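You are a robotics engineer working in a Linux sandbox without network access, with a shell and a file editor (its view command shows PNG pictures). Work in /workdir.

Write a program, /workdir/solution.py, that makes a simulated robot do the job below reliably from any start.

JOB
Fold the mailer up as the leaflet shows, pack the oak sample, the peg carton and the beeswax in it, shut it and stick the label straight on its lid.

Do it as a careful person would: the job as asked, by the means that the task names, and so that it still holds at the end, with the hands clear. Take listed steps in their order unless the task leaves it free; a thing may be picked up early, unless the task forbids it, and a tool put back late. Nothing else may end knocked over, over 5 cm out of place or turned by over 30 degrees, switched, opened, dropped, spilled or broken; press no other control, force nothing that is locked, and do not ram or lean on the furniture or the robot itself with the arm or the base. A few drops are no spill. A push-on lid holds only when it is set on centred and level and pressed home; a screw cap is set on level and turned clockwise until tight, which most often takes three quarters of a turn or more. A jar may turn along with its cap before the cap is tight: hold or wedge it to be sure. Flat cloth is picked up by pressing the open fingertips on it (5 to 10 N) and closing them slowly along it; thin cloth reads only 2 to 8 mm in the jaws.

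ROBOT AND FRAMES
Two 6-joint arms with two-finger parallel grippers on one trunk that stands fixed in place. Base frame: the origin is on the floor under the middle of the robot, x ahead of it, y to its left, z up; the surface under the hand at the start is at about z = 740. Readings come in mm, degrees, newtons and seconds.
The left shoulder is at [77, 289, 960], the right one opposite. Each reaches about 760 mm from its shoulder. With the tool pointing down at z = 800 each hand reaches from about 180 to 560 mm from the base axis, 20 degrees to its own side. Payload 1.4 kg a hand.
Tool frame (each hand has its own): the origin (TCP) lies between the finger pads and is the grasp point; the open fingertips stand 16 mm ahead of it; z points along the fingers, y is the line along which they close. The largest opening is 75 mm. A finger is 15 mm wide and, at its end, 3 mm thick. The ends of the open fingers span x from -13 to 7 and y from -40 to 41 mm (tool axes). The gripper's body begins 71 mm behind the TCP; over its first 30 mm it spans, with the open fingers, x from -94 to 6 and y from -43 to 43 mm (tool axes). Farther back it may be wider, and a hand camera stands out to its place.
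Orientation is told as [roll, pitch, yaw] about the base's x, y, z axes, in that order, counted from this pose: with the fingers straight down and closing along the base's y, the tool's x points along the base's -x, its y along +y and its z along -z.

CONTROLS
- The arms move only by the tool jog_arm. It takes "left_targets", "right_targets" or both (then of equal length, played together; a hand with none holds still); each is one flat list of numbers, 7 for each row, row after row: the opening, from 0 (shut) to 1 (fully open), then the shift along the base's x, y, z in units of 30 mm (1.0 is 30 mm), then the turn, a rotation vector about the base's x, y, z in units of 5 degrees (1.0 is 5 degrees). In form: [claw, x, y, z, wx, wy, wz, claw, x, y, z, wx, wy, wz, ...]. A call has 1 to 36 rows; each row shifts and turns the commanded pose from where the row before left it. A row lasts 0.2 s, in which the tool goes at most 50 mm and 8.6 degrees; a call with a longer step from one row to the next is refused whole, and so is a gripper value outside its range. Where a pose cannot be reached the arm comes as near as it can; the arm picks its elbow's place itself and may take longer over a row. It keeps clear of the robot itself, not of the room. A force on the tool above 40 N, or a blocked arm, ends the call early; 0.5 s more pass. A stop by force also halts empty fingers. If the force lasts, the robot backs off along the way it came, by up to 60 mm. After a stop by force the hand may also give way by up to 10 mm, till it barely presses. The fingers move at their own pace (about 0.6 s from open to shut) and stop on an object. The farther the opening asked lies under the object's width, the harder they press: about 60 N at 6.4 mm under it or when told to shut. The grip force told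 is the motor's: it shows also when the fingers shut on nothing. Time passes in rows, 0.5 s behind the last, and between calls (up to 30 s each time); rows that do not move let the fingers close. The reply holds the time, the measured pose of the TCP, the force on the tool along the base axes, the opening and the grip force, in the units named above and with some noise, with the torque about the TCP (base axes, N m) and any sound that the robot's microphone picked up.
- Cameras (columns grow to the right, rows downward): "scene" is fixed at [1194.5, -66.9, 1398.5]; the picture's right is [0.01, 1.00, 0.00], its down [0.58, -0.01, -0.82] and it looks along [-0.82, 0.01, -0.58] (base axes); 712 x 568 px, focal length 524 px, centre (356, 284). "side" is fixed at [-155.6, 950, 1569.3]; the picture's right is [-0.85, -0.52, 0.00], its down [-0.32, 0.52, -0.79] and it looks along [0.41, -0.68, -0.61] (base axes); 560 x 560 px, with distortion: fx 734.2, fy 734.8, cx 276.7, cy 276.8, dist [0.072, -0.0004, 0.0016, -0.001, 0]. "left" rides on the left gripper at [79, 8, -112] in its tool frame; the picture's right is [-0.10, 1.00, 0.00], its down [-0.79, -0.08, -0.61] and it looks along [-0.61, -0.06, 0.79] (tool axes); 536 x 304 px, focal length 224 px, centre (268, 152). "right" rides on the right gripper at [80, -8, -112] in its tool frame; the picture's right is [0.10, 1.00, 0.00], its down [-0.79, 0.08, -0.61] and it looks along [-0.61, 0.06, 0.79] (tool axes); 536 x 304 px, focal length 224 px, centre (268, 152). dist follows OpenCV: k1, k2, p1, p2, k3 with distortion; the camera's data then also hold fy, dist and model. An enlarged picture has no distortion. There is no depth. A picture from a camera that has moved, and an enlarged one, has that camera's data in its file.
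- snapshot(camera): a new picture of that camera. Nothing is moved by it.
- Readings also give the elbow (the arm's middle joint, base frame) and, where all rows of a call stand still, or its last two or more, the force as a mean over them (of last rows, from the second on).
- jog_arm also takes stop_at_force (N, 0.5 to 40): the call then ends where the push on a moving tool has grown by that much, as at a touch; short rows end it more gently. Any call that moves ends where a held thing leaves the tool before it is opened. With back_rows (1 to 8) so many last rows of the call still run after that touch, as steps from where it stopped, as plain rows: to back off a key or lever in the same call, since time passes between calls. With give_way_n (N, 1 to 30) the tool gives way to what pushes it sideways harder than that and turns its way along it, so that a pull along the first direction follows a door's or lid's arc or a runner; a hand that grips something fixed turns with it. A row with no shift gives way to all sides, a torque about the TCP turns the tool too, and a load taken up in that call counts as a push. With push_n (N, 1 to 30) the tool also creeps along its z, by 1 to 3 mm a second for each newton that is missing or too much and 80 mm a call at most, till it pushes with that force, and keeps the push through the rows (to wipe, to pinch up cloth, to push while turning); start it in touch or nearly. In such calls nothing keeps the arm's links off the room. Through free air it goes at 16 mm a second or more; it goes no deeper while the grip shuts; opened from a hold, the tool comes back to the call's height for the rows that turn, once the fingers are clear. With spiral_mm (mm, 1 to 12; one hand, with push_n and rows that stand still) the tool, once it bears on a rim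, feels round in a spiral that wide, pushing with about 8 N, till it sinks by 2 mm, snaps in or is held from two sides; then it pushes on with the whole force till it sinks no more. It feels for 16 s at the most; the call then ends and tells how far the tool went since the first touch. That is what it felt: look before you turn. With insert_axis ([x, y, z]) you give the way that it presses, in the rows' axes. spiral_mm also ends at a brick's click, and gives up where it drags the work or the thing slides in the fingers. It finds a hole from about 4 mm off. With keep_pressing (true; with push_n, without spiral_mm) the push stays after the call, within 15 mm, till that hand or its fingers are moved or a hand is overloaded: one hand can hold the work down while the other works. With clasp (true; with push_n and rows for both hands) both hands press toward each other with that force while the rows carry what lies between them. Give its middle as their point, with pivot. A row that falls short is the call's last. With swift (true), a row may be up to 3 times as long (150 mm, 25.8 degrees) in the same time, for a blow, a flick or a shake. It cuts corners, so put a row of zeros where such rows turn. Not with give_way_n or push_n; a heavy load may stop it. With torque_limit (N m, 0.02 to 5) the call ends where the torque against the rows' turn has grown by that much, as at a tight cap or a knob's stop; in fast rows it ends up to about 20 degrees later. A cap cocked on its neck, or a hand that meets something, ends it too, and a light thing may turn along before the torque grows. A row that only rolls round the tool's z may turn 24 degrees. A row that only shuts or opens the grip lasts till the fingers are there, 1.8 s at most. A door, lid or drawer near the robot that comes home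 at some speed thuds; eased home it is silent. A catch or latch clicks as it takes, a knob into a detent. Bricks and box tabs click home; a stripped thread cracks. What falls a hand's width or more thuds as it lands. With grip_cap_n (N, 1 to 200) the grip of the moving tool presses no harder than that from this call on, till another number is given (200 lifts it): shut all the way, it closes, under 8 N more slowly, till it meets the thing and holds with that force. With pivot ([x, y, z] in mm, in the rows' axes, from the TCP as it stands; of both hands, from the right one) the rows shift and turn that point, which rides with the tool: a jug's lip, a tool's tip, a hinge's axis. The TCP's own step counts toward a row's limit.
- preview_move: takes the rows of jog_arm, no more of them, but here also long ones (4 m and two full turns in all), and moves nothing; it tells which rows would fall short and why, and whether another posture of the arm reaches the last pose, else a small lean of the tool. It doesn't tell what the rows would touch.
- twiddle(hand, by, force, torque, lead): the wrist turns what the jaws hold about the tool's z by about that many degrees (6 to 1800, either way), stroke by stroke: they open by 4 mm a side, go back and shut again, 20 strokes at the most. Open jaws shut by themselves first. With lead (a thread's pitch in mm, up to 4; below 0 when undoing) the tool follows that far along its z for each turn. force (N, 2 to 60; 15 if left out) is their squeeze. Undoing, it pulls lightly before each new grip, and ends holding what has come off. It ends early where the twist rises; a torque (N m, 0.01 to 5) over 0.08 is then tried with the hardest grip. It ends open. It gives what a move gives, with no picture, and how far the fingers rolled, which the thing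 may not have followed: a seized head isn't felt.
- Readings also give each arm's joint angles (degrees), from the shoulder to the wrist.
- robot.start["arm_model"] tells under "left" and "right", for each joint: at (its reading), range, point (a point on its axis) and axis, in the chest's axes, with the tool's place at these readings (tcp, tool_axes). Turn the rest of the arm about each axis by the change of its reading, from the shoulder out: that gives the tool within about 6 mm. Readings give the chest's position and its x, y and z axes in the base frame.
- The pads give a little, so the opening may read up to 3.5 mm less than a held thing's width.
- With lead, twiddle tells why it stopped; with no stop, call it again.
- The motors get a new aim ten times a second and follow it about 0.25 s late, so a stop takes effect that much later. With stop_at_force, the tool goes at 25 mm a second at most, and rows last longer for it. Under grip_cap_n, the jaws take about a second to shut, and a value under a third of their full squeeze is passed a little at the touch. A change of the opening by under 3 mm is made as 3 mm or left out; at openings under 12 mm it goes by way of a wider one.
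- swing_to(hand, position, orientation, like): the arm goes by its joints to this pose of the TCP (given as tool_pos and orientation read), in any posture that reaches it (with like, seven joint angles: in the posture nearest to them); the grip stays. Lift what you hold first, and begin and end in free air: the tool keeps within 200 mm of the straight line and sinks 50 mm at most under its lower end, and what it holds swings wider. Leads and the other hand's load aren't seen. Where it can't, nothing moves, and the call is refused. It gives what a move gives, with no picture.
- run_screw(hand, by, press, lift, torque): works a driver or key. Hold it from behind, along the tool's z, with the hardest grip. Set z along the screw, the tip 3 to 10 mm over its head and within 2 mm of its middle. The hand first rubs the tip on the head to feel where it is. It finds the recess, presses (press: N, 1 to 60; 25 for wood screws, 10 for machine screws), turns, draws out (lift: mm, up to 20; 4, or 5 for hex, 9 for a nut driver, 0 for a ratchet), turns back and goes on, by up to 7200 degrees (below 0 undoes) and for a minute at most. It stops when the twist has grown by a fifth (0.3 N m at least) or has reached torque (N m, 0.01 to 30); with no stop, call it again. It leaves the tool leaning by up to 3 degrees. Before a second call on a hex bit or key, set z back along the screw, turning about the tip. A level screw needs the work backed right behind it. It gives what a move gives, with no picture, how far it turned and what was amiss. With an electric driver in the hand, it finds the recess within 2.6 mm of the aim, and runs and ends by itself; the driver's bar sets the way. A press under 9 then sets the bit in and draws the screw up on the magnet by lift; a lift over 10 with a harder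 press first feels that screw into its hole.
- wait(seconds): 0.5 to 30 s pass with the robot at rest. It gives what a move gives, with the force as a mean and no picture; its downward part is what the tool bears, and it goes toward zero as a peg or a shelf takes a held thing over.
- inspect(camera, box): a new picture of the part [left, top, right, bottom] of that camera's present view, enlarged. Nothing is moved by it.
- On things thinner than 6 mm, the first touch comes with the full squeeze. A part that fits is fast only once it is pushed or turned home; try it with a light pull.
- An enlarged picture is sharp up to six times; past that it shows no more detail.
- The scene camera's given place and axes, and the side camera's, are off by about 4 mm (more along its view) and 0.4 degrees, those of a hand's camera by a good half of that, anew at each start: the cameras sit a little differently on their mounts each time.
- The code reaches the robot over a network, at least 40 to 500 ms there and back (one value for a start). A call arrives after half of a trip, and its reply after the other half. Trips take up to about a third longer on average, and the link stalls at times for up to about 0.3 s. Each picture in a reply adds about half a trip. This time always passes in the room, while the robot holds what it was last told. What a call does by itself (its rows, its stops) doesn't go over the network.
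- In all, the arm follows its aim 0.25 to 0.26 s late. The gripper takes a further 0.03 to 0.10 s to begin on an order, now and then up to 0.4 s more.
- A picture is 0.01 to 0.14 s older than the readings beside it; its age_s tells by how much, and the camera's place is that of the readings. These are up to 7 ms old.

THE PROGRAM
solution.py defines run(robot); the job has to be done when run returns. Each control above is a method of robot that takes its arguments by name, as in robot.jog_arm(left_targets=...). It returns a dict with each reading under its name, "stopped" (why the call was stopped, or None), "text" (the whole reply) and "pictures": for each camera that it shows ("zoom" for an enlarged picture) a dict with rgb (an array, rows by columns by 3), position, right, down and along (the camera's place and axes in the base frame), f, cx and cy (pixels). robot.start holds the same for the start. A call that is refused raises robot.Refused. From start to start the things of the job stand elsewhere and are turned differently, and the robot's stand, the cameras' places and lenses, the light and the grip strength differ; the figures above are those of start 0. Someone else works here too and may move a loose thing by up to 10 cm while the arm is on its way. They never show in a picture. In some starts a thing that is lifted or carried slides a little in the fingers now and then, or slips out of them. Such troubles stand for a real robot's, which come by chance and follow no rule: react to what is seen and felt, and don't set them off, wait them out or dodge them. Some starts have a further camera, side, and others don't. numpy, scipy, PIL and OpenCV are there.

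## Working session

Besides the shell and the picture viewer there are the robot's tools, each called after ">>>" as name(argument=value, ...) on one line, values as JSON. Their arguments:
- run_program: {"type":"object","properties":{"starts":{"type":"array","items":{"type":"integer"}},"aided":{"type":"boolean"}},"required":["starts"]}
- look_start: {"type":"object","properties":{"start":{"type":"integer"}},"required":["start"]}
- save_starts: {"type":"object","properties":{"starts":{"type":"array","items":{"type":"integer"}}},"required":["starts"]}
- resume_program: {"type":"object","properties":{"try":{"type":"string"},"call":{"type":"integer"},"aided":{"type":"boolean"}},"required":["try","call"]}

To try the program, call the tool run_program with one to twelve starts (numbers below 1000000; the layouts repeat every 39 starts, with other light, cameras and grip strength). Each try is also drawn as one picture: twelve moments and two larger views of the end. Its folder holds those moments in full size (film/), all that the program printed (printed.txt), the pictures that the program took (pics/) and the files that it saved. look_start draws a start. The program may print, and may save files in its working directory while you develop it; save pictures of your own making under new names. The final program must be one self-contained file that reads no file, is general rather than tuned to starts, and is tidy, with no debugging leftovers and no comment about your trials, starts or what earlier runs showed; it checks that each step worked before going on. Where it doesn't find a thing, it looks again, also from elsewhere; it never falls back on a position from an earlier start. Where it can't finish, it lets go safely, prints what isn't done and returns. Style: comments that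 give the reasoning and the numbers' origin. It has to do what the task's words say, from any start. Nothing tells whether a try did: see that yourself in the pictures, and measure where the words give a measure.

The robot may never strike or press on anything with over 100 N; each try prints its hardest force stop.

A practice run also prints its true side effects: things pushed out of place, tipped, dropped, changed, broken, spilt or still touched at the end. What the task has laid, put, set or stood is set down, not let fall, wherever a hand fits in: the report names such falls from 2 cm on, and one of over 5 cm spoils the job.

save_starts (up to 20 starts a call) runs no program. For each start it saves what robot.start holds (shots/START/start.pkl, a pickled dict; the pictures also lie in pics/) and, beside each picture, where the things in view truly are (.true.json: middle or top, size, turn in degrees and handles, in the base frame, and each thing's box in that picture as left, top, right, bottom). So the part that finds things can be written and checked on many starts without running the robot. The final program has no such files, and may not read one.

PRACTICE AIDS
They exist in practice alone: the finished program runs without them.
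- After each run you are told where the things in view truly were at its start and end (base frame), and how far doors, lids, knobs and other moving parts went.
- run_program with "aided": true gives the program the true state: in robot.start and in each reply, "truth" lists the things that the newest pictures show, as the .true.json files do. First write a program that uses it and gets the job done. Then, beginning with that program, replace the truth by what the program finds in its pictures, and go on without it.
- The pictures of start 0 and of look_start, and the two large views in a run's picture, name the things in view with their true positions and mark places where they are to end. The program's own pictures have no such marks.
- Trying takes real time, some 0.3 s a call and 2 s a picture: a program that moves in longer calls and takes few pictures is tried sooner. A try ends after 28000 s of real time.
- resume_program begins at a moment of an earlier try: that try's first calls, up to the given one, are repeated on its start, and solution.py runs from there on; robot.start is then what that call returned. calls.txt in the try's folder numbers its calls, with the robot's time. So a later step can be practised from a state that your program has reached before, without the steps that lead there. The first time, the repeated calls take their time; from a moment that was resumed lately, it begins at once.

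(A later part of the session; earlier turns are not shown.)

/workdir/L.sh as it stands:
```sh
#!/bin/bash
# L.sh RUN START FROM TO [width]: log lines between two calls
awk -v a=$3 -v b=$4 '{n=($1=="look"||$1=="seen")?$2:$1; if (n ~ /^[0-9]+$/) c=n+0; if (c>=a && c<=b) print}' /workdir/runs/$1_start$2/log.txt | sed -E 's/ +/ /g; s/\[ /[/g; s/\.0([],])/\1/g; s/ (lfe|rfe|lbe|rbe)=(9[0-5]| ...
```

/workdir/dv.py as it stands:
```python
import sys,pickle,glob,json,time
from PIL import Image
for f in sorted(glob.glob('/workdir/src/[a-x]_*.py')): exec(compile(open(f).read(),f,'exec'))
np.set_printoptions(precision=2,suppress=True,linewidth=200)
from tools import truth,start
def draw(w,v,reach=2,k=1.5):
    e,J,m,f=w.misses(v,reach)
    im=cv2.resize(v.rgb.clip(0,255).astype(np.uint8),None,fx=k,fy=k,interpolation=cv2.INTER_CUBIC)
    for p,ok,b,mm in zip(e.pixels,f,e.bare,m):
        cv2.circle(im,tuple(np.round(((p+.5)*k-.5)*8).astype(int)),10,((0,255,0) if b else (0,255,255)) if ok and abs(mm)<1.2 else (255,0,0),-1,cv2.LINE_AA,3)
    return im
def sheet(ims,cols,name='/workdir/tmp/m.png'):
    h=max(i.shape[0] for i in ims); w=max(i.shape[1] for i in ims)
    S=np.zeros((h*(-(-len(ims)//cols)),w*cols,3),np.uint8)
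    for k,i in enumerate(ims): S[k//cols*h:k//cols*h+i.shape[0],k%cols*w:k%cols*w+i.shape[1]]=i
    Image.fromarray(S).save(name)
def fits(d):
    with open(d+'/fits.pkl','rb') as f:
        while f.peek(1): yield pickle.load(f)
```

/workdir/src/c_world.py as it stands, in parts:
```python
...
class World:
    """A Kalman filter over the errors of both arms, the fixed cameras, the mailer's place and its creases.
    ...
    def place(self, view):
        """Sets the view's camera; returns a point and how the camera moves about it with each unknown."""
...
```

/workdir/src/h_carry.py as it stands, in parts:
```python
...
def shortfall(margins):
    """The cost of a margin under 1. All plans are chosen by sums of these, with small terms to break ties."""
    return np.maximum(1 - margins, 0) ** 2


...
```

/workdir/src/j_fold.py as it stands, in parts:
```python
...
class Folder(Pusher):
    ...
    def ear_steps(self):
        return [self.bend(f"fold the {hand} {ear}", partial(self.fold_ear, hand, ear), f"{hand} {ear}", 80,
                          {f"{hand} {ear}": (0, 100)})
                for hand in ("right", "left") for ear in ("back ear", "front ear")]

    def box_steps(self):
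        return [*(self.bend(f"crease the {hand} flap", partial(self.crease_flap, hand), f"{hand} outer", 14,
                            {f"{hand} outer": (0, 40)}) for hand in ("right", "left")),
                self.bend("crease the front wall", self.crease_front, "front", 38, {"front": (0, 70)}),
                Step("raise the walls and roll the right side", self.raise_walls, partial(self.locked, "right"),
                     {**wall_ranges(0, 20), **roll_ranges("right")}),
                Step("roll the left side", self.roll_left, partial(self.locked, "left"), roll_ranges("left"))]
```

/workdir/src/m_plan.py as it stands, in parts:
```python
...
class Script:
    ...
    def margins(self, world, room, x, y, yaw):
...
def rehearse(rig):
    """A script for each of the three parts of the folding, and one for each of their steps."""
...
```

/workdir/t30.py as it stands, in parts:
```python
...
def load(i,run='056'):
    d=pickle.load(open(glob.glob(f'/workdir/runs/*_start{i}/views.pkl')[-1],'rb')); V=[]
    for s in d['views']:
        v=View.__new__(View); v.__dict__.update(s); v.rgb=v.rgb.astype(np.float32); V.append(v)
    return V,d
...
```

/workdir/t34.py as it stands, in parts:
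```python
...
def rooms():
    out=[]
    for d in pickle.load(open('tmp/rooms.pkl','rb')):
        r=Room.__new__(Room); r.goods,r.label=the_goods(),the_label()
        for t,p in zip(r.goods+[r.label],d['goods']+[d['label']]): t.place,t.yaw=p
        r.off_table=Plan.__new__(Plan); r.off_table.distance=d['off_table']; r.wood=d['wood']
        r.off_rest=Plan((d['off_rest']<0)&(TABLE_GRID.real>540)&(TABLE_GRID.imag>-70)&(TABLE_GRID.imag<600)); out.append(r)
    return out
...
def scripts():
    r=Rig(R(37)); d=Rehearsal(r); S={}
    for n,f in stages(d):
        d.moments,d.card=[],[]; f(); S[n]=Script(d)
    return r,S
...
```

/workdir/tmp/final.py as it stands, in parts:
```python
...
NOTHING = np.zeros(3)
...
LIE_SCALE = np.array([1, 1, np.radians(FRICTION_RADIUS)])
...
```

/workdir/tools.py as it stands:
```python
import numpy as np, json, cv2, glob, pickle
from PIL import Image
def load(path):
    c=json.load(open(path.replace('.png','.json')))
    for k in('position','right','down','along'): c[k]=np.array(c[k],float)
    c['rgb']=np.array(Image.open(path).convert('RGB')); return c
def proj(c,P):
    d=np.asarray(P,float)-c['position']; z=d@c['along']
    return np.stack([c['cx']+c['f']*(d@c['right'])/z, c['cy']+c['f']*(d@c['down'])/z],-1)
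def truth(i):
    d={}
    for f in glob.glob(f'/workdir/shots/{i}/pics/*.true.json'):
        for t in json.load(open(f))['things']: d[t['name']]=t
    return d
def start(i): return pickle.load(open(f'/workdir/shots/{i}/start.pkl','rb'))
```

View /workdir/runs/080_start198/film.png

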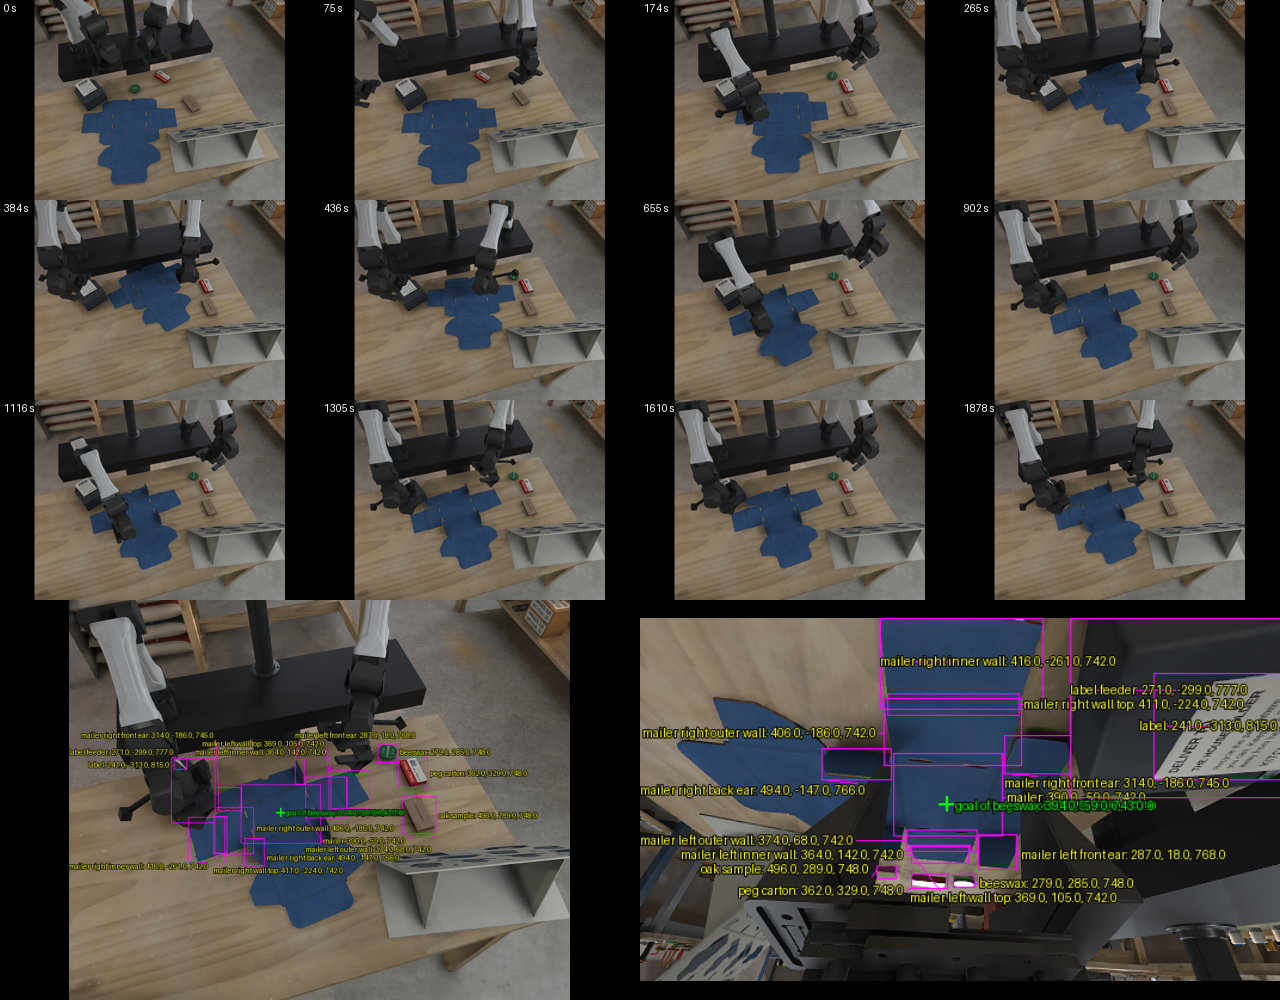

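```bash
cd /workdir; cat > t89.py <<'EOF'
from dv import *
d=f'/workdir/runs/{sys.argv[1]}_start{sys.argv[2]}'; want=[int(x) for x in sys.argv[3:]]; ims=[]
st=pickle.load(open(f'/workdir/ckpt/start{sys.argv[2]}.pkl','rb'))
for f in fits(d):
    if f['n'] in want:
        w=World(st); w.x,w.P,w.mounts=f['x'].copy(),f['P0'].copy(),f['mounts']
        for vd in f['views']:
            v=object.__new__(View); v.__dict__.update(vd); v.rgb=v.rgb.astype(np.float32); w.place(v); ims.append(draw(w,v,2,1.4))
sheet(ims,2)
EOF
python3 t89.py 080 198 337 362 372 383; cat src/c_world.py
```

```text
# ---------------------------------------------------------------- what is known

# Degrees by which each joint errs beyond all that the filter models: at the fingertips that is about a millimetre.
DRIFT = [0.08, 0.1, 0.1, 0.2, 0.2, 0.2]


class World:
    """A Kalman filter over the errors of both arms, the fixed cameras, the mailer's place and its creases.

    An arm errs by offsets of its joints, by its base's pose, by its camera's place, by sag under its own weight, by
    play (a joint trails in the way it last turned) and by drift. The spreads cover the task's figures: a hand is 2 to
    6 degrees off, mostly in the wrist, and a fixed camera 4 mm and 0.4 degrees. Sag and play belong to this kind of
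    arm, so they set out from what its cameras show against its readings, in degrees."""

    def __init__(self, start):
        self.chains = {hand: Chain(start, hand) for hand in HANDS}
        spread = {"mailer": [30, 30, 10], "creases": [0.2] * len(CREASES)}
        for hand in HANDS:
            spread[hand, "joints"] = [1, 1.5, 1.5, 3, 3, 3]
            spread[hand, "base"] = [10, 10, 8, 0.7, 0.7, 0.7]
            spread[hand, "tool"] = [1, 1, 1]
            spread[hand, "sag"] = [0.15, 0.15, 0.2]
            spread[hand, "play"] = [0.04, 0.03, 0.03, 0.07, 0.07, 0.07]
            spread[hand, "drift"] = DRIFT
        for camera in ("scene", "side"):
            spread[camera] = [5, 5, 5, 0.4, 0.4, 0.4]
        ends = np.cumsum([len(s) for s in spread.values()])
        self.at = {key: np.arange(end - len(s), end) for (key, s), end in zip(spread.items(), ends)}
        self.x = np.zeros(ends[-1])
        self.P = np.diag(np.concatenate(list(spread.values())) ** 2.0)
        for hand in HANDS:
            self.x[self.at[hand, "sag"]] = (0.28, 0.1, 0.42)
            self.x[self.at[hand, "play"]] = (-0.14, -0.02, 0, -0.03, -0.04, -0.08)
        self.mounts = {hand: nominal_mount(hand) for hand in HANDS}
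        self.last_seen_at = {hand: self.chains[hand].at for hand in HANDS}

    def floor(self):
        x, y, yaw = self.x[self.at["mailer"]]
        return shift(x, y, TABLE) @ spin(Z, yaw)

    def angles(self):
        return dict(zip(CREASES, self.x[self.at["creases"]]))

    def frames(self):
        return panel_frames(self.floor(), self.angles())

    def reset(self, index, values, spread):
        """Forgets all about some unknowns, and sets them anew."""
        self.x[index] = values
        self.P[index, :] = self.P[:, index] = 0
        self.P[index, index] = np.square(spread)

    def index(self, crease):
        return self.at["creases"][CREASES.index(crease)]

    def expect(self, crease, angle, spread):
        """A crease that has been worked on should now be at about this angle."""
        self.reset([self.index(crease)], angle, spread)

    def loosen(self, mm, degrees):
        """The mailer may have slid by about that much."""
        index = self.at["mailer"]
        self.P[index, index] += np.square([mm, mm, degrees])

    def sag(self, hand, q):
        """What each of the three pitch joints bears: the lever of the arm beyond it, as a share of a full one."""
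        tool, points, axes = self.chains[hand].forward(q)
        middles = np.array([points[3], (points[3] + points[5]) / 2, (points[5] + tool[:3, 3]) / 2])
        return np.cross(middles - points[1:4], -Z) @ axes[1] / (250, 250, 100)

    def correction(self, hand, q, way):
        """The pose that carries the tool from where it is read to where it is."""
        chain, x, at = self.chains[hand], self.x, self.at
        error = x[at[hand, "joints"]] + x[at[hand, "drift"]] + x[at[hand, "play"]] * way
        error[1:4] += x[at[hand, "sag"]] * self.sag(hand, q)
        return (nudge(x[at[hand, "base"]], chain.points[0]) @ chain.forward(q + error)[0]
                @ shift(*x[at[hand, "tool"]]) @ inverse(chain.forward(q)[0]))

    def place(self, view):
        """Sets the view's camera; returns a point and how the camera moves about it with each unknown."""
        A = np.zeros((6, len(self.x)))
        if view.name not in HANDS:
            about = view.told[:3, 3]
            view.camera = nudge(self.x[self.at[view.name]], about) @ view.told
            A[:, self.at[view.name]] = np.eye(6)
            return about, A
        hand, chain = view.name, self.chains[view.name]
        tool = self.correction(hand, view.q, view.way) @ view.told @ inverse(nominal_mount(hand))
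        view.camera = tool @ self.mounts[hand]
        J = chain.jacobian(view.q)
        A[:, self.at[hand, "joints"]] = A[:, self.at[hand, "drift"]] = J
        A[:, self.at[hand, "sag"]] = J[:, 1:4] * self.sag(hand, view.q)
        A[:, self.at[hand, "play"]] = J * view.way
        A[:, self.at[hand, "base"]] = np.eye(6)
        A[:3, self.at[hand, "base"][3:]] = np.radians(np.cross(np.eye(3), tool[:3, 3] - chain.points[0])).T
        A[:3, self.at[hand, "tool"]] = tool[:3, :3]
        return tool[:3, 3], A

    def wander(self, hand, q):
        """The part of an arm's error that no model holds fades as the arm leaves the place where it was seen."""
        kept = 0.8 * np.exp(-np.linalg.norm(q - self.last_seen_at[hand]) / 60)
        index = self.at[hand, "drift"]
        self.x[index] *= kept
        self.P[index, :] *= kept
        self.P[:, index] *= kept
        self.P[index, index] += (1 - kept ** 2) * np.square(DRIFT)
        self.last_seen_at[hand] = q

    def misses(self, view, reach):
        """How far the view's edges lie from where they are expected, and how the unknowns move them."""
        about, A = self.place(view)
        frames = self.frames()
        edges = Edges(view, frames, view.hidden)
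        if len(edges.points) == 0:
            return edges, np.zeros((0, len(self.x))), np.zeros(0), np.zeros(0, bool)
        misses, found = edges.search(view, reach)
        points, across = edges.points, edges.across
        J = -np.hstack([across, np.radians(np.cross(points - about, across))]) @ A
        turning = np.radians(np.cross(points - frames["floor"][:3, 3], across)[:, 2])
        J[:, self.at["mailer"]] = np.c_[across[:, :2], turning]
        for k, name in enumerate(CREASES):
            _, at, axis, _ = PANELS[name]
            rides = np.array([name in lineage(panel) for panel in PANELS])[edges.panel]
            moment = np.radians(np.cross(points - apply(frames[name], at), across)) @ frames[name][:3, :3] @ axis
            J[:, self.at["creases"][k]] = moment * rides
        return edges, J, misses, found

    def search(self, views, choices):
        """Tries the values of each group of unknowns in turn, and keeps those whose silhouette covers most card.
        Scores are in square millimetres; each degree or millimetre off the expected value costs 4."""
        votes = [card_votes(view) * (2 * view.depth(self.floor()[:3, 3]) / view.f[0]) ** 2 for view in views]
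        expected = self.x.copy()

        def score(index, values):
            self.x[index] = values
            frames = self.frames()
            for view in views:
                self.place(view)
            return (sum(np.sum(vote * silhouette(view, frames, vote.shape)) for view, vote in zip(views, votes))
                    - 4 * np.abs(values - expected[index]).max())

        for index, rows in choices * min(len(choices), 3):
            self.x[index] = max([self.x[index], *rows], key=partial(score, index))

    def fit(self, views, reaches=(12, 8, 5, 3, 2, 2)):
        """Moves the unknowns till the blank's edges lie on those in the views, which are sought within ever fewer
        mm. Returns how many edge points end within 1.2 mm, and how many were sought."""
        for view in views:
            if view.name in HANDS:
                self.wander(view.name, view.q)
        before, prior = self.x.copy(), np.linalg.inv(self.P)
        for reach in reaches:
            parts = [self.misses(view, reach) for view in views]
            J, misses, found = (np.concatenate([part[k] for part in parts]) for k in (1, 2, 3))
            step, information = robust_step(J[found], misses[found], reach / 3, prior, self.x - before)
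            self.x = self.x + step
        self.P = np.linalg.inv(information)
        for view in views:
            self.place(view)
        good = found & (np.abs(misses - J @ step) < 1.2)
        return good.sum(), len(good)
```

View /workdir/tmp/m.png

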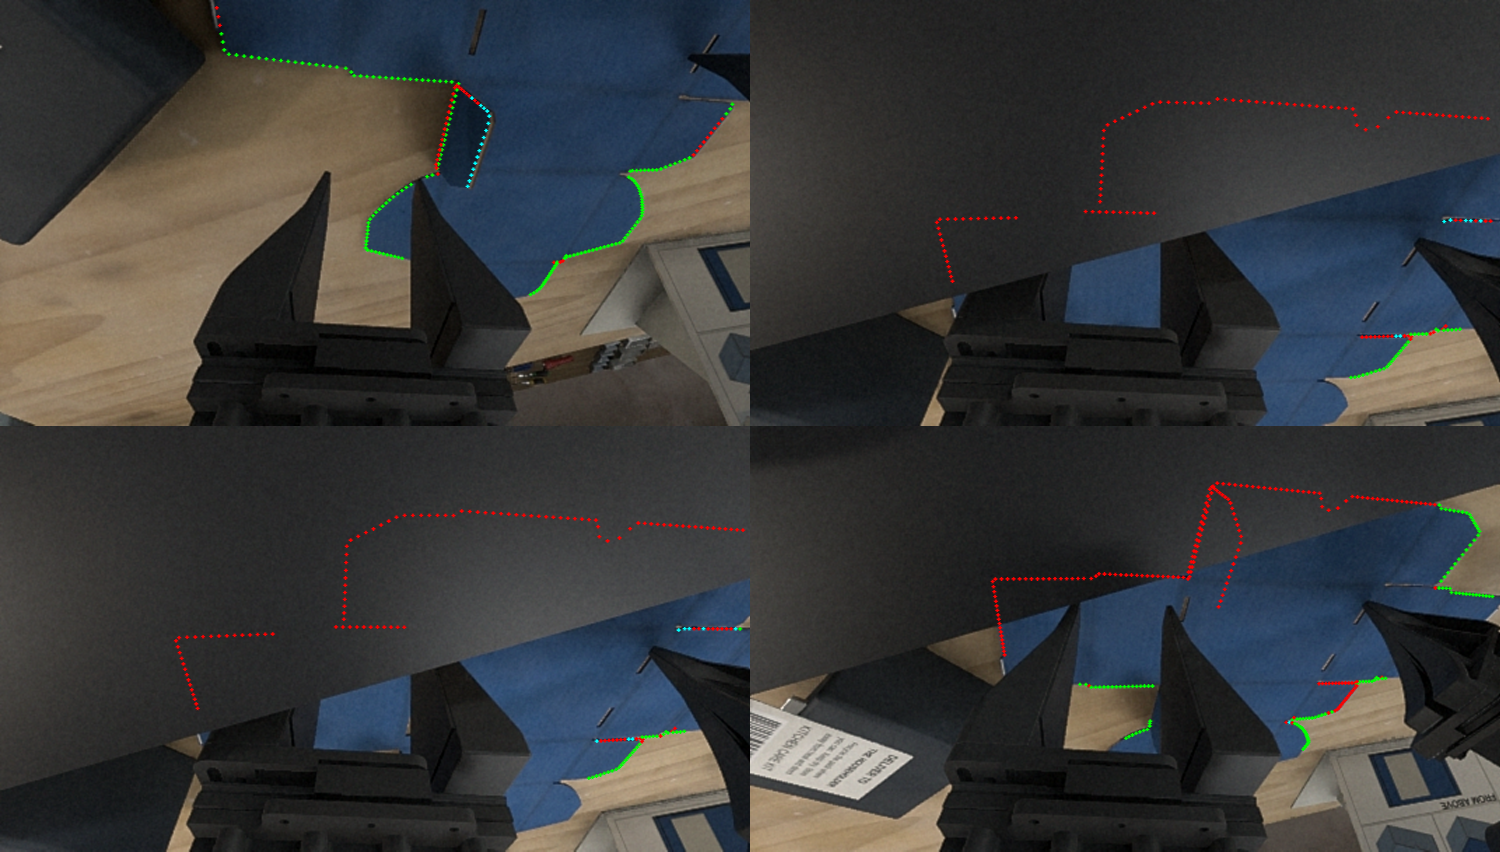

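```bash
cd /workdir; export OMP_NUM_THREADS=1; cat > t90.py <<'EOF'
from dv import *
import t34
class R: pass
def make(i):
    r=R(); r.start=start(i); p=object.__new__(Packer); p.robot=r; p.world=World(r.start); p.room=t34.rooms()[i]; p.say=lambda *a:None
    return p
old=Folder.ear_steps
if len(sys.argv)>2: Folder.ear_steps=lambda s:[old(s)[k] for k in map(int,sys.argv[2])]
p=make(int(sys.argv[1])); p.scripts=rehearse(p)
for st in p.ear_steps()+p.box_steps():
    def cost(l): return p.cost([st.what],l)
    G=sorted((np.array([x,y,yaw]) for x in (310,340,370,400,430,460) for y in range(-150,101,40) for yaw in (-140,-125,-110,-95,-80,-65)),key=cost)
    out=[]
    for l in G[:14]:
        if all(np.linalg.norm((l-o[0])*LIE_SCALE)>70 for o in out):
            r=minimize(cost,l,method="Nelder-Mead",options=dict(initial_simplex=l+np.r_[[NOTHING],np.diag([15,25,6])],xatol=1,fatol=0.02,maxfev=60))
            out.append((r.x,r.fun))
    print(st.what[:30].ljust(30),'  '.join('%s %.1f'%(x.round().astype(int).tolist(),c) for x,c in sorted(out,key=lambda o:o[1])[:4]))
EOF
python3 t90.py 3; echo; python3 t90.py 3 3120
```

```text
fold the right back ear        [311, 38, -112] 0.0  [447, -108, -96] 0.0  [355, 2, -124] 0.0  [290, -56, -68] 2.4
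fold the right front ear       [470, -135, -91] 0.0  [468, -128, -94] 0.0  [480, -155, -96] 0.0  [367, 5, -125] 1.9
fold the left back ear         [306, 22, -110] 0.0  [308, 29, -111] 0.0  [370, -110, -80] 0.5  [301, -80, -66] 1.7
fold the left front ear        [460, -150, -95] 0.0  [463, -120, -98] 0.0  [358, 2, -124] 0.0  [316, 35, -111] 0.1
crease the right flap          [462, -87, -103] 0.0  [369, -93, -82] 1.3  [372, 15, -127] 1.3  [289, -54, -67] 2.5
crease the left flap           [460, -150, -95] 0.0  [342, -2, -120] 0.0  [302, 22, -107] 0.2  [371, -111, -79] 0.5
crease the front wall          [346, -2, -121] 0.6  [328, 6, -102] 0.9  [362, -85, -82] 1.3  [299, -68, -65] 4.2
raise the walls and roll the r [366, -96, -81] 0.9  [381, 4, -122] 1.8  [387, -120, -77] 2.7  [329, 35, -108] 3.7
roll the left side             [310, -110, -95] 0.0  [310, -30, -95] 0.0  [310, 50, -110] 0.0

fold the left front ear        [470, -135, -91] 0.0  [470, -153, -98] 0.0  [359, 2, -124] 0.0  [316, 33, -111] 0.1
fold the right front ear       [470, -135, -91] 0.0  [466, -155, -88] 0.0  [480, -155, -96] 0.0  [367, 5, -125] 1.9
fold the left back ear         [306, 42, -111] 0.0  [370, -110, -80] 0.5  [301, -80, -66] 1.7  [416, -152, -70] 3.0
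fold the right back ear        [437, -115, -95] 0.0  [311, 38, -112] 0.0  [355, 2, -124] 0.0  [370, -110, -80] 0.5
crease the right flap          [462, -87, -103] 0.0  [369, -93, -82] 1.3  [372, 15, -127] 1.3  [289, -54, -67] 2.5
crease the left flap           [460, -150, -95] 0.0  [342, -2, -120] 0.0  [302, 22, -107] 0.2  [371, -111, -79] 0.5
crease the front wall          [346, -2, -121] 0.6  [328, 6, -102] 0.9  [362, -85, -82] 1.3  [299, -68, -65] 4.2
raise the walls and roll the r [366, -96, -81] 0.9  [381, 4, -122] 1.8  [387, -120, -77] 2.7  [329, 35, -108] 3.7
roll the left side             [310, -110, -95] 0.0  [310, -30, -95] 0.0  [310, 50, -110] 0.0
```

```bash
cd /workdir; grep "^lies" runs/080_start237/log.txt; ./L.sh 080 237 275 412 200 | grep -v "^way" | cut -c1-175; ./L.sh 080 198 442 520 170
```

```text
lies {'ears': array([ 317.6,   29.7, -108.7]), 'box': array([ 332.5,   47.9, -110.4]), 'lid': array([389.9,  -0.2, -89.9]), 'crease the left flap': array([ 342.9,    2.3, -120.3]), 'crease the front wall': array([ 326.5,   13.6, -104.9]), 'raise the walls and roll the right side': array([ 377.7,    3.3, -123.2])}
275 t=499 top: l [-50 -87 9] err[-3 1 2] w31.7 g0 F[-1 1 9] M=323,28,741,-109,0 lfe=172
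 look 278 215/266 [320.7 31.4 -108.8] | M=323,28,741,-109,0
== fold the left front ear done at call 282 t=512
288 t=526 pinched: l [-89 107 42] err[0 1 -2] w2.0 g55 F[0 2 1] M=324,28,741,-109,0
290 t=529 dragged: l [-102 114 43] err[6 -2 -3] w2.0 g55 F[1 -5 0] M=331,43,743,-111,0
 look 297 594/776 [327.7 45.3 -111.5] | M=332,43,742,-111,0
301 t=551 pinched: l [86 -101 42] err[-2 -1 -2] w2.2 g55 F[0 0 2] M=330,37,742,-111,0 rfe=104
302 t=553 lifted: l [70 -96 82] err[1 0 2] w2.2 g55 F[1 0 -4] M=334,43,769,-111,7 rfe=110
 303 ['stopped in row 14 (right hand): the force on the tool passed its limit at 60 N (the readings are from after the stop); the commanded pose is now the measured one', ('st
TROUBLE crease the right flap stopped in row 14 (right hand): the force on the tool passed its limit at 60 N (the readings are from after the stop); the commanded pose is now 
 look 312 579/775 [328.9 44.5 -111.6] | M=333,42,742,-111,0
317 t=585 pinched: l [88 -99 44] err[0 1 0] w2.2 g55 F[1 0 0] M=331,35,743,-111,0 rfe=104
318 t=587 lifted: l [70 -93 83] err[2 3 3] w2.2 g55 F[1 -1 -3] M=337,42,770,-111,7 rfe=111
 323 ['stopped in row 2 (right hand): the force on the tool passed its limit at 79 N (the readings are from after the stop); the commanded pose is now the measured one', ('sto
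324 t=597 edge: r [227 2 33] err[-3 2 3] w31.9 g2 F[10 -2 15] M=338,45,769,-111,7 rfe=111 row=-4
325 t=599 down: r [217 -1 40] err[-4 -1 -1] w31.9 g1 F[2 0 -3] l [67 -99 40] err[-7 1 -1] w2.2 g55 F[-2 1 12] M=337,49,743,-112,0 rfe=111 riw=8 rwt=8 fw=-2 row=10
326 t=602 top: r [159 -2 110] err[-2 -2 -4] w31.7 g1 F[4 1 -2] l [67 -99 40] err[-7 1 -1] w2.2 g55 F[-2 2 11] M=337,49,743,-111,0 rfe=111 riw=9 rwt=10 fw=-2 row=48
 look 338 505/726 [329. 46.1 -111.9] rfe=98 ro=18 | M=333,44,742,-112,0 row=17
== crease the right flap done at call 339 t=626
345 t=641 pinched: r [86 107 42] err[-3 1 -2] w2.0 g55 F[-1 1 0] M=333,49,742,-111,0 row=17
348 t=647 dragged: r [140 120 43] err[6 -8 -5] w2.0 g55 F[5 -4 1] M=341,1,747,-120,2 row=17 li=3
 look 355 566/737 [340.6 6.2 -120. ] rfe=98 ro=18 | M=345,4,742,-120,0 row=17
361 t=673 pinched: r [-87 -101 43] err[1 -1 0] w2.2 g56 F[-3 1 0] M=349,10,743,-120,0 lfe=104 row=17
362 t=675 lifted: r [-70 -95 80] err[-1 1 0] w2.2 g55 F[-5 1 -1] M=348,1,767,-120,7 lfe=111 row=17
365 t=680 edge: l [-227 -5 27] err[4 -5 -2] w32.6 g1 F[-5 6 -1] M=344,-2,766,-120,7 lfe=111 lwt=-2 low=-5 row=18
366 t=682 down: l [-211 -8 38] err[10 -8 -3] w32.6 g1 F[-4 4 -2] r [-63 -98 41] err[11 2 0] w2.2 g55 F[5 -3 16] M=338,-9,742,-120,0 lfe=107 liw=7 lwt=7 fw=3 low=11 row=19
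367 t=685 top: l [-157 -5 111] err[3 -5 -3] w32.4 g0 F[-4 6 -1] r [-63 -98 41] err[11 2 -1] w2.2 g55 F[5 -2 16] M=338,-9,742,-120,0 lfe=107 liw=9 lwt=10 fw=3 low=46 row=19
 look 377 531/766 [339.7 3.7 -119.7] rfe=98 ro=18 lo=19 | M=344,2,742,-120,0 row=19 low=18
== crease the left flap done at call 378 t=705
383 t=718 pinched: r [88 105 45] err[0 -2 1] w2.0 g55 F[-1 1 0] M=342,2,742,-119,0 row=19
386 t=724 dragged: r [64 98 46] err[17 -23 3] w2.2 g55 F[6 -5 7] M=315,15,748,-107,1 bw=-7 row=18 li=6
 look 393 478/742 [313.6 17.7 -105.7] rfe=98 ro=18 lo=19 | M=317,15,742,-105,0 low=15 row=18
399 t=749 pinched: l [-89 105 45] err[-1 -1 1] w2.0 g55 F[0 3 0] M=317,15,742,-106,0 low=15
402 t=753 dragged: l [-91 117 45] err[-2 -9 2] w2.2 g55 F[-1 -9 2] M=327,15,743,-107,0 bw=-2 low=15
 look 409 501/770 [324.9 18.3 -107. ] rfe=98 ro=18 lo=19 | M=328,15,742,-107,1 low=15 row=18
 411 ["right hand out of reach, approached as far as the arm can: row 15 (row 15: the arm would meet the robot's body; short by 11.0 mm and 5.0 degrees)", ('stops so far', '2,
TROUBLE crease the front wall a pose is out of reach
446 t=645 pinched: r [88 107 46] err[0 1 1] w2.1 g55 F[3 -3 0] M=325,32,742,-110,0 rfe=5
450 t=656 dragged: r [118 247 51] err[-21 33 18] w2.1 g55 F[-3 3 8] M=408,-90,742,-82,0 bw=10 rfe=5
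 look 457 581/765 [407.2 -86.1 -81.9] | M=409,-90,742,-82,0 rfe=5
way [-26. -11. -8.]
462 t=677 pinched: r [89 107 43] err[0 1 -1] w2.1 g55 F[1 -1 1] M=408,-89,742,-82,0 rfe=5
465 t=680 dragged: r [89 96 49] err[-6 39 12] w2.1 g55 F[-1 -1 4] M=408,-89,741,-82,0 bw=9 rfe=5
 look 472 587/768 [407.1 -85.1 -82.1] | M=408,-89,742,-82,0 rfe=5
way [-26. -11. -8.]
478 t=702 pinched: r [88 106 47] err[-1 0 2] w2.1 g55 F[1 -7 -1] M=408,-87,742,-82,0 rfe=5
481 t=706 dragged: r [89 95 52] err[-8 38 19] w2.1 g55 F[-2 3 9] M=407,-87,742,-82,0 bw=9 rfe=6
 look 488 598/789 [405.2 -83.7 -82.2] | M=408,-87,742,-82,0 rfe=6
way [-26. -11. -8.]
491 t=724 pinched: r [89 107 44] err[1 1 0] w2.1 g54 F[0 2 2] M=407,-87,742,-82,0 rfe=6
494 t=728 dragged: r [91 97 50] err[-7 38 14] w2.1 g55 F[-1 11 7] M=407,-87,741,-82,0 bw=9 rfe=6
 look 501 575/775 [405.5 -83.2 -82.1] | M=407,-87,742,-82,0 rfe=6
way [-26. -11. -8.]
504 t=747 pinched: r [89 108 44] err[1 2 0] w2.1 g55 F[1 -8 0] M=409,-87,742,-82,0 rfe=6
507 t=750 dragged: r [92 97 50] err[-8 38 14] w2.1 g55 F[-2 4 5] M=407,-87,742,-82,0 bw=8 rfe=6
 look 514 600/784 [405.5 -83.2 -82.4] | M=408,-86,742,-82,0 rfe=6
way [-26. -11. -8.]
517 t=769 pinched: r [89 109 46] err[1 3 1] w2.1 g55 F[0 2 2] M=408,-87,742,-82,0 rfe=6
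520 t=772 dragged: r [91 98 51] err[-7 39 17] w2.1 g55 F[-1 1 6] M=407,-87,741,-82,0 bw=9 rfe=6
```

```bash
cd /workdir; export OMP_NUM_THREADS=1; cat > t91.py <<'EOF'
from dv import *
import t34
class R: pass
def make(i):
    r=R(); r.start=start(i); p=object.__new__(Packer); p.robot=r; p.world=World(r.start); p.room=t34.rooms()[i]; p.say=lambda *a:None
    return p
old=Folder.ear_steps
Folder.ear_steps=lambda s:[old(s)[k] for k in (0,1,3,2)]
p=make(3); p.scripts=rehearse(p)
print('hand card bar table apart | L range, room, bar | R ...')
for l in ((452,-112,-97),(440,-95,-97),(366,-96,-81),(346,-2,-121)):
  for st in p.ear_steps()+p.box_steps():
    m=p.scripts[st.what].margins(p.world,p.room,*l); print(l,st.what[:28].ljust(28),'%.1f'%shortfall(m).sum(),m.round(1))
EOF
python3 t91.py; sed -n 1,135p src/g_room.py
```

```text
hand card bar table apart | L range, room, bar | R ...
(452, -112, -97) fold the right back ear      0.0 [ 2.7  1.2 12.2  8.2  2.   2.   6.   4.5  1.  10.2  4.7]
(452, -112, -97) fold the right front ear     0.4 [0.4 1.2 5.5 8.2 1.9 3.8 9.  4.5 3.7 3.7 4.1]
(452, -112, -97) fold the left front ear      0.0 [1.2 1.2 7.2 8.2 1.9 3.3 9.  4.4 3.7 4.6 4.4]
(452, -112, -97) fold the left back ear       3091.8 [ -2.3   1.2  12.2   8.2   2.  -54.5  -1.2   4.8   3.7   6.3   4.8]
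(452, -112, -97) crease the right flap        102.4 [ 2.1  1.5  5.7  8.2  1.3 -9.1  7.9  4.4  3.3  7.6  4.8]
(452, -112, -97) crease the left flap         0.0 [2.6 1.5 6.1 8.2 1.3 2.3 3.2 4.5 3.7 7.5 4.5]
(452, -112, -97) crease the front wall        2119.1 [  1.6   1.5   4.6   8.2   1.5 -45.    5.4   4.4   1.    6.8   4.4]
(452, -112, -97) raise the walls and roll the 2142.9 [  1.2   1.5   5.2   8.2   1.6 -45.3   5.8   4.4   2.    4.3   3.8]
(452, -112, -97) roll the left side           33.4 [ 2.7  4.5 10.1  8.2  1.9 -4.8  5.1  4.4  3.7 10.   5.1]
(440, -95, -97) fold the right back ear      0.5 [ 2.5  0.3 11.5  8.2  2.   3.6  6.5  4.5  1.6  9.8  4.6]
(440, -95, -97) fold the right front ear     1.1 [0.2 0.3 4.7 8.2 1.9 4.1 9.8 4.6 4.  3.5 4.1]
(440, -95, -97) fold the left front ear      0.6 [0.7 0.3 6.5 8.2 1.9 3.7 9.7 4.4 4.  4.4 4.2]
(440, -95, -97) fold the left back ear       1927.4 [ -2.1   0.3  11.5   8.2   2.  -42.7  -0.8   4.7   4.    6.1   4.6]
(440, -95, -97) crease the right flap        0.5 [2.5 0.3 5.  8.2 1.3 1.4 7.9 4.5 3.7 7.1 4.7]
(440, -95, -97) crease the left flap         0.5 [2.7 0.3 5.3 8.2 1.3 2.7 3.7 4.4 4.  7.9 4.6]
(440, -95, -97) crease the front wall        1120.3 [  1.8   0.3   3.9   8.2   1.4 -32.5   5.2   4.6   1.3   6.8   4.3]
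(440, -95, -97) raise the walls and roll the 1144.2 [  2.2   0.3   4.5   8.2   1.6 -32.8   5.3   4.5   2.4   4.3   3.6]
(440, -95, -97) roll the left side           0.0 [2.5 5.2 9.3 8.2 1.9 1.9 5.9 4.4 4.  9.8 4.9]
(366, -96, -81) fold the right back ear      10.2 [ 1.7 -2.2  6.8  8.2  2.   6.7 13.9  4.6  1.8  9.   4.7]
(366, -96, -81) fold the right front ear     17.9 [-1.8 -2.2  2.2  8.2  1.9  6.7 14.6  3.7  1.8  3.3  3.8]
(366, -96, -81) fold the left front ear      4.4 [-0.4 -0.  -0.2  8.   1.9  5.2 12.7  3.4  1.8  4.3  4. ]
(366, -96, -81) fold the left back ear       1.1 [ 1.8 -0.   6.8  8.2  2.   3.   5.9  4.4  1.8  5.5  4.6]
(366, -96, -81) crease the right flap        1.7 [ 0.2 -0.   0.9  8.2  1.1  3.2  6.   4.4  1.8  7.3  4.7]
(366, -96, -81) crease the left flap         1.1 [ 1.8 -0.   0.7  8.2  1.3  6.2 13.3  4.2  1.8  7.3  4. ]
(366, -96, -81) crease the front wall        2.1 [ 0.  -0.   1.7  8.2  1.3  1.6 10.2  4.5  1.8  5.6  3.2]
(366, -96, -81) raise the walls and roll the 1.2 [ 0.7 -0.   1.6  8.2  1.4  2.1  9.9  4.7  1.8  4.   2.7]
(366, -96, -81) roll the left side           0.0 [ 1.7  2.9  2.8  8.2  1.3  3.8 13.7  3.4  1.8  9.4  4.8]
(346, -2, -121) fold the right back ear      0.5 [1.5 0.3 0.9 8.2 2.  1.3 8.1 4.5 3.4 3.7 1.5]
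(346, -2, -121) fold the right front ear     3.3 [ 3.   0.3 -0.7  3.   1.9  1.3 10.1  4.6  2.7  6.7  1.4]
(346, -2, -121) fold the left front ear      0.4 [ 3.2  0.4  0.7  8.2  1.9  1.3 10.1  4.4  3.4  6.3  1.4]
(346, -2, -121) fold the left back ear       218.6 [  0.8   0.3   0.9   8.2   2.  -13.8   1.3   4.7   3.4   4.9   1.5]
(346, -2, -121) crease the right flap        3.7 [-0.5  0.3  0.1  8.2  1.3  1.3 10.1  3.8  1.9  4.4  0.8]
(346, -2, -121) crease the left flap         0.0 [ 3.   0.9  0.9  8.2  1.1  1.1  3.1  4.5  3.4 10.5  1.5]
(346, -2, -121) crease the front wall        0.7 [3.2 0.9 0.5 8.2 0.8 0.4 7.6 4.  3.3 8.1 1.5]
(346, -2, -121) raise the walls and roll the 9.0 [ 0.6  0.9 -1.2  8.2  0.7  1.3  8.   4.3  0.7  4.8 -1. ]
(346, -2, -121) roll the left side           0.0 [ 3.2  6.8  0.9  8.2  1.9  1.3  4.1  4.6  3.4 10.1  1.5]


# ---------------------------------------------------------------- room for the arms

def strung(*corners):
    """Points about 12 mm apart along a line through the corners."""
    corners = np.array(corners, float)
    return np.vstack([np.linspace(a, b, int(np.linalg.norm(b - a) / 12) + 2)[:-1]
                      for a, b in zip(corners, corners[1:])])


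def box_edges(xs, ys, zs):
    return np.vstack([strung(*[(xs[i], ys[j], z) for i, j in ((0, 0), (0, 1), (1, 1), (1, 0), (0, 0))]) for z in zs])


def thinned(points, cell):
    """The index of the first point in each cell."""
    return np.unique(np.round(points / cell), axis=0, return_index=True)[1]


# The hand's edges in tool axes, from the task's figures and the pictures; a finger's y counts from its pad.
FINGER = strung((7, 0, -62), (7, 0, 16), (7, 4, 16), (7, 8, -10), (7, 28, -62), (-60, 28, -62), (-98, 10, -62),
                (-98, 0, -45), (-56, 0, -27), (-33, 0, -10), (-8.5, 0, 16), (-8.5, 4, 16), (-15, 8, -10),
                (-60, 28, -62))
PALM = np.vstack([box_edges((-94, 6), (-43, 43), (-62, -101)), box_edges((64, 96), (-22, 22), (-98, -130)),
                  strung((6, 0, -105), (64, 0, -105))])
# Balls that fill the wrist (2), its motor (4) and the forearm (7), as thick as the pictures show them.
ARM_RADII = np.array([33] * 2 + [37] * 4 + [40] * 7)


def hand_points(tools, widths):
    """Points on the hand for each of its poses, and how far behind the fingertips each is."""
    finger = FINGER + np.multiply.outer(np.broadcast_to(widths, len(tools)), Y / 2)[:, None]
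    points = np.hstack([finger, finger * (1, -1, 1), np.broadcast_to(PALM, (len(tools), *PALM.shape))])
    return points @ tools[:, :3, :3].transpose(0, 2, 1) + tools[:, None, :3, 3], 16 - points[0, :, 2]


def postures(hand, tools):
    """Joint angles and the arm's balls for many poses at once. The lengths are those of robot.start["arm_model"]:
    shoulder, upper arm and forearm work in one upright plane, which also holds the wrist's middle."""
    def dot(a, b):
        return (a * b).sum(-1)

    def normal(a):
        return a / np.linalg.norm(a, axis=-1, keepdims=True)

    def angle(y, x):
        return np.degrees(np.arctan2(y, x))

    s, fingers = SIDE[hand], tools[:, :3, 2]
    shoulder, wrist = np.array([60, 300 * s, 960]), tools[:, :3, :3] @ (-44, 0, -166) + tools[:, :3, 3]
    out = normal((wrist - shoulder) * (1, 1, 0))
    across = np.cross(Z, out)
    link = normal(fingers - dot(fingers, across)[:, None] * across)
    motor, knuckle = np.cross(across, link), wrist - 74 * link
    r, z = dot(knuckle - shoulder, out) - 20, knuckle[:, 2] - shoulder[2]
    stretch = (r ** 2 + z ** 2 - 264 ** 2 - 252 ** 2) / (2 * 264 * 252)
    bend = np.degrees(np.arccos(np.clip(stretch, -1, 1)))
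    upper = angle(r, z) - angle(252 * sin(bend), 264 + 252 * cos(bend))
    q = np.c_[-s * angle(out[:, 1], out[:, 0]), upper, bend + 13.8 - 600 * np.maximum(stretch - 1, 0),
              (angle(dot(link, out), link[:, 2]) - upper - bend + 166.2) % 360 - 180,
              np.degrees(np.arccos(-s * dot(fingers, across))),
              -s * angle(dot(np.cross(motor, tools[:, :3, 0]), fingers), dot(motor, tools[:, :3, 0]))]
    elbow = shoulder + out * (20 + 264 * sin(upper))[:, None] + Z * 264 * cos(upper)[:, None]
    balls = [wrist + 35 * fingers, wrist] + [wrist + motor * d for d in (-68, -35, 35, 68)]
    return q, np.stack(balls + [knuckle + (elbow - knuckle) * share for share in np.linspace(0, 1, 7)], 1)


def outside(points, frame, low, high):
    """How far points are from a box; below 0 within it."""
    local = apply(inverse(frame), points)
    beyond = np.maximum(low - local, local - high)
    return np.linalg.norm(np.maximum(beyond, 0), axis=-1) + np.minimum(beyond.max(-1), 0)


def off_body(points):
    """How far points are from the robot's crossbar and shoulders, as the pictures show these, less the 12 mm that
    the robot keeps the (open) hand off them."""
    shoulders = np.maximum(np.hypot(points[..., 0] - 60, np.abs(points[..., 1]) - 300) - 72, points[..., 2] - 1005)
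    return np.minimum(outside(points, np.eye(4), (-60, -430, 700), (162, 430, 853)), shoulders)


def arms_apart(left, right):
    """The least distance between the arms, each given as poses and widths."""
    parts = []
    for hand, (tools, widths) in zip(HANDS, (left, right)):
        points = hand_points(tools, widths)[0][:, ::4]
        parts.append(np.hstack([points, postures(hand, tools)[1]]))
    radii = np.r_[np.full(points.shape[1], 5), ARM_RADII]
    return np.array([(cdist(*pair) - radii[:, None] - radii).min() for pair in zip(*parts)])


def cells(places):
    """The indices of places on the table's grid."""
    cell = (places - TABLE_GRID[0, 0]) / CELL + 0.5 + 0.5j
    return tuple(np.clip(part, 0, n - 1).astype(int) for part, n in zip((cell.real, cell.imag), TABLE_GRID.shape))


class Plan:
    """Signed distances on the table's grid from an area; above 0 outside of it."""

    def __init__(self, area):
        inner, outer = (cv2.distanceTransform(np.uint8(part), cv2.DIST_L2, 5) for part in (area, ~area))
        self.distance = CELL * np.clip(outer - inner, -999, 999)

    def __call__(self, places):
        return self.distance[cells(places)]


class Room:
    """What the arms and the card have to keep clear of."""

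    def __init__(self, views, floor):
        self.wood = mosaic(views, looks_like_table, TABLE_GRID, TABLE + 1, 0)[0]
        self.blank = Plan(owner_at(apply(inverse(floor), solid(TABLE_GRID, TABLE))) > 0)(TABLE_GRID) < 14

        # The table stands square to the robot and is 1152 mm wide in the pictures. Some views take the floor for wood,
        # but far fewer than the table, and things on it hide only part of each strip.
        strips, width = np.percentile(np.maximum(self.wood, self.blank)[50:175], 80, 0), 1152 // CELL
        right = np.argmax(np.convolve(strips, np.ones(width), "valid"))
        top = slice(right, right + width)
        # Its near edge is where, coming from x = 420, the rows stop being mostly wood.
        shares = [np.percentile(np.r_[row[~covered], 1], 65)
                  for row, covered in zip(self.wood[80::-1, top], self.blank[80::-1, top])]
        near = 81 - np.argmax(np.cumsum(np.array(shares) - 0.55))
        table = np.zeros(TABLE_GRID.shape, bool)
        table[near:, top] = True
        self.off_table = Plan(table)
        self.goods, self.label = the_goods(), the_label()

    def turn_label_to_feeder(self):
        """The label's outline is the same both ways round; beyond its far end the feeder hides the table."""
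        beyond = grid(62j, 45, 24, 4) * heading(self.label.yaw)
        ends = [np.maximum(self.wood, self.blank)[cells(self.label.place + s * beyond)].mean() for s in (1, -1)]
        self.label.yaw = (self.label.yaw + 180 * np.argmin(ends) + 180) % 360 - 180
```

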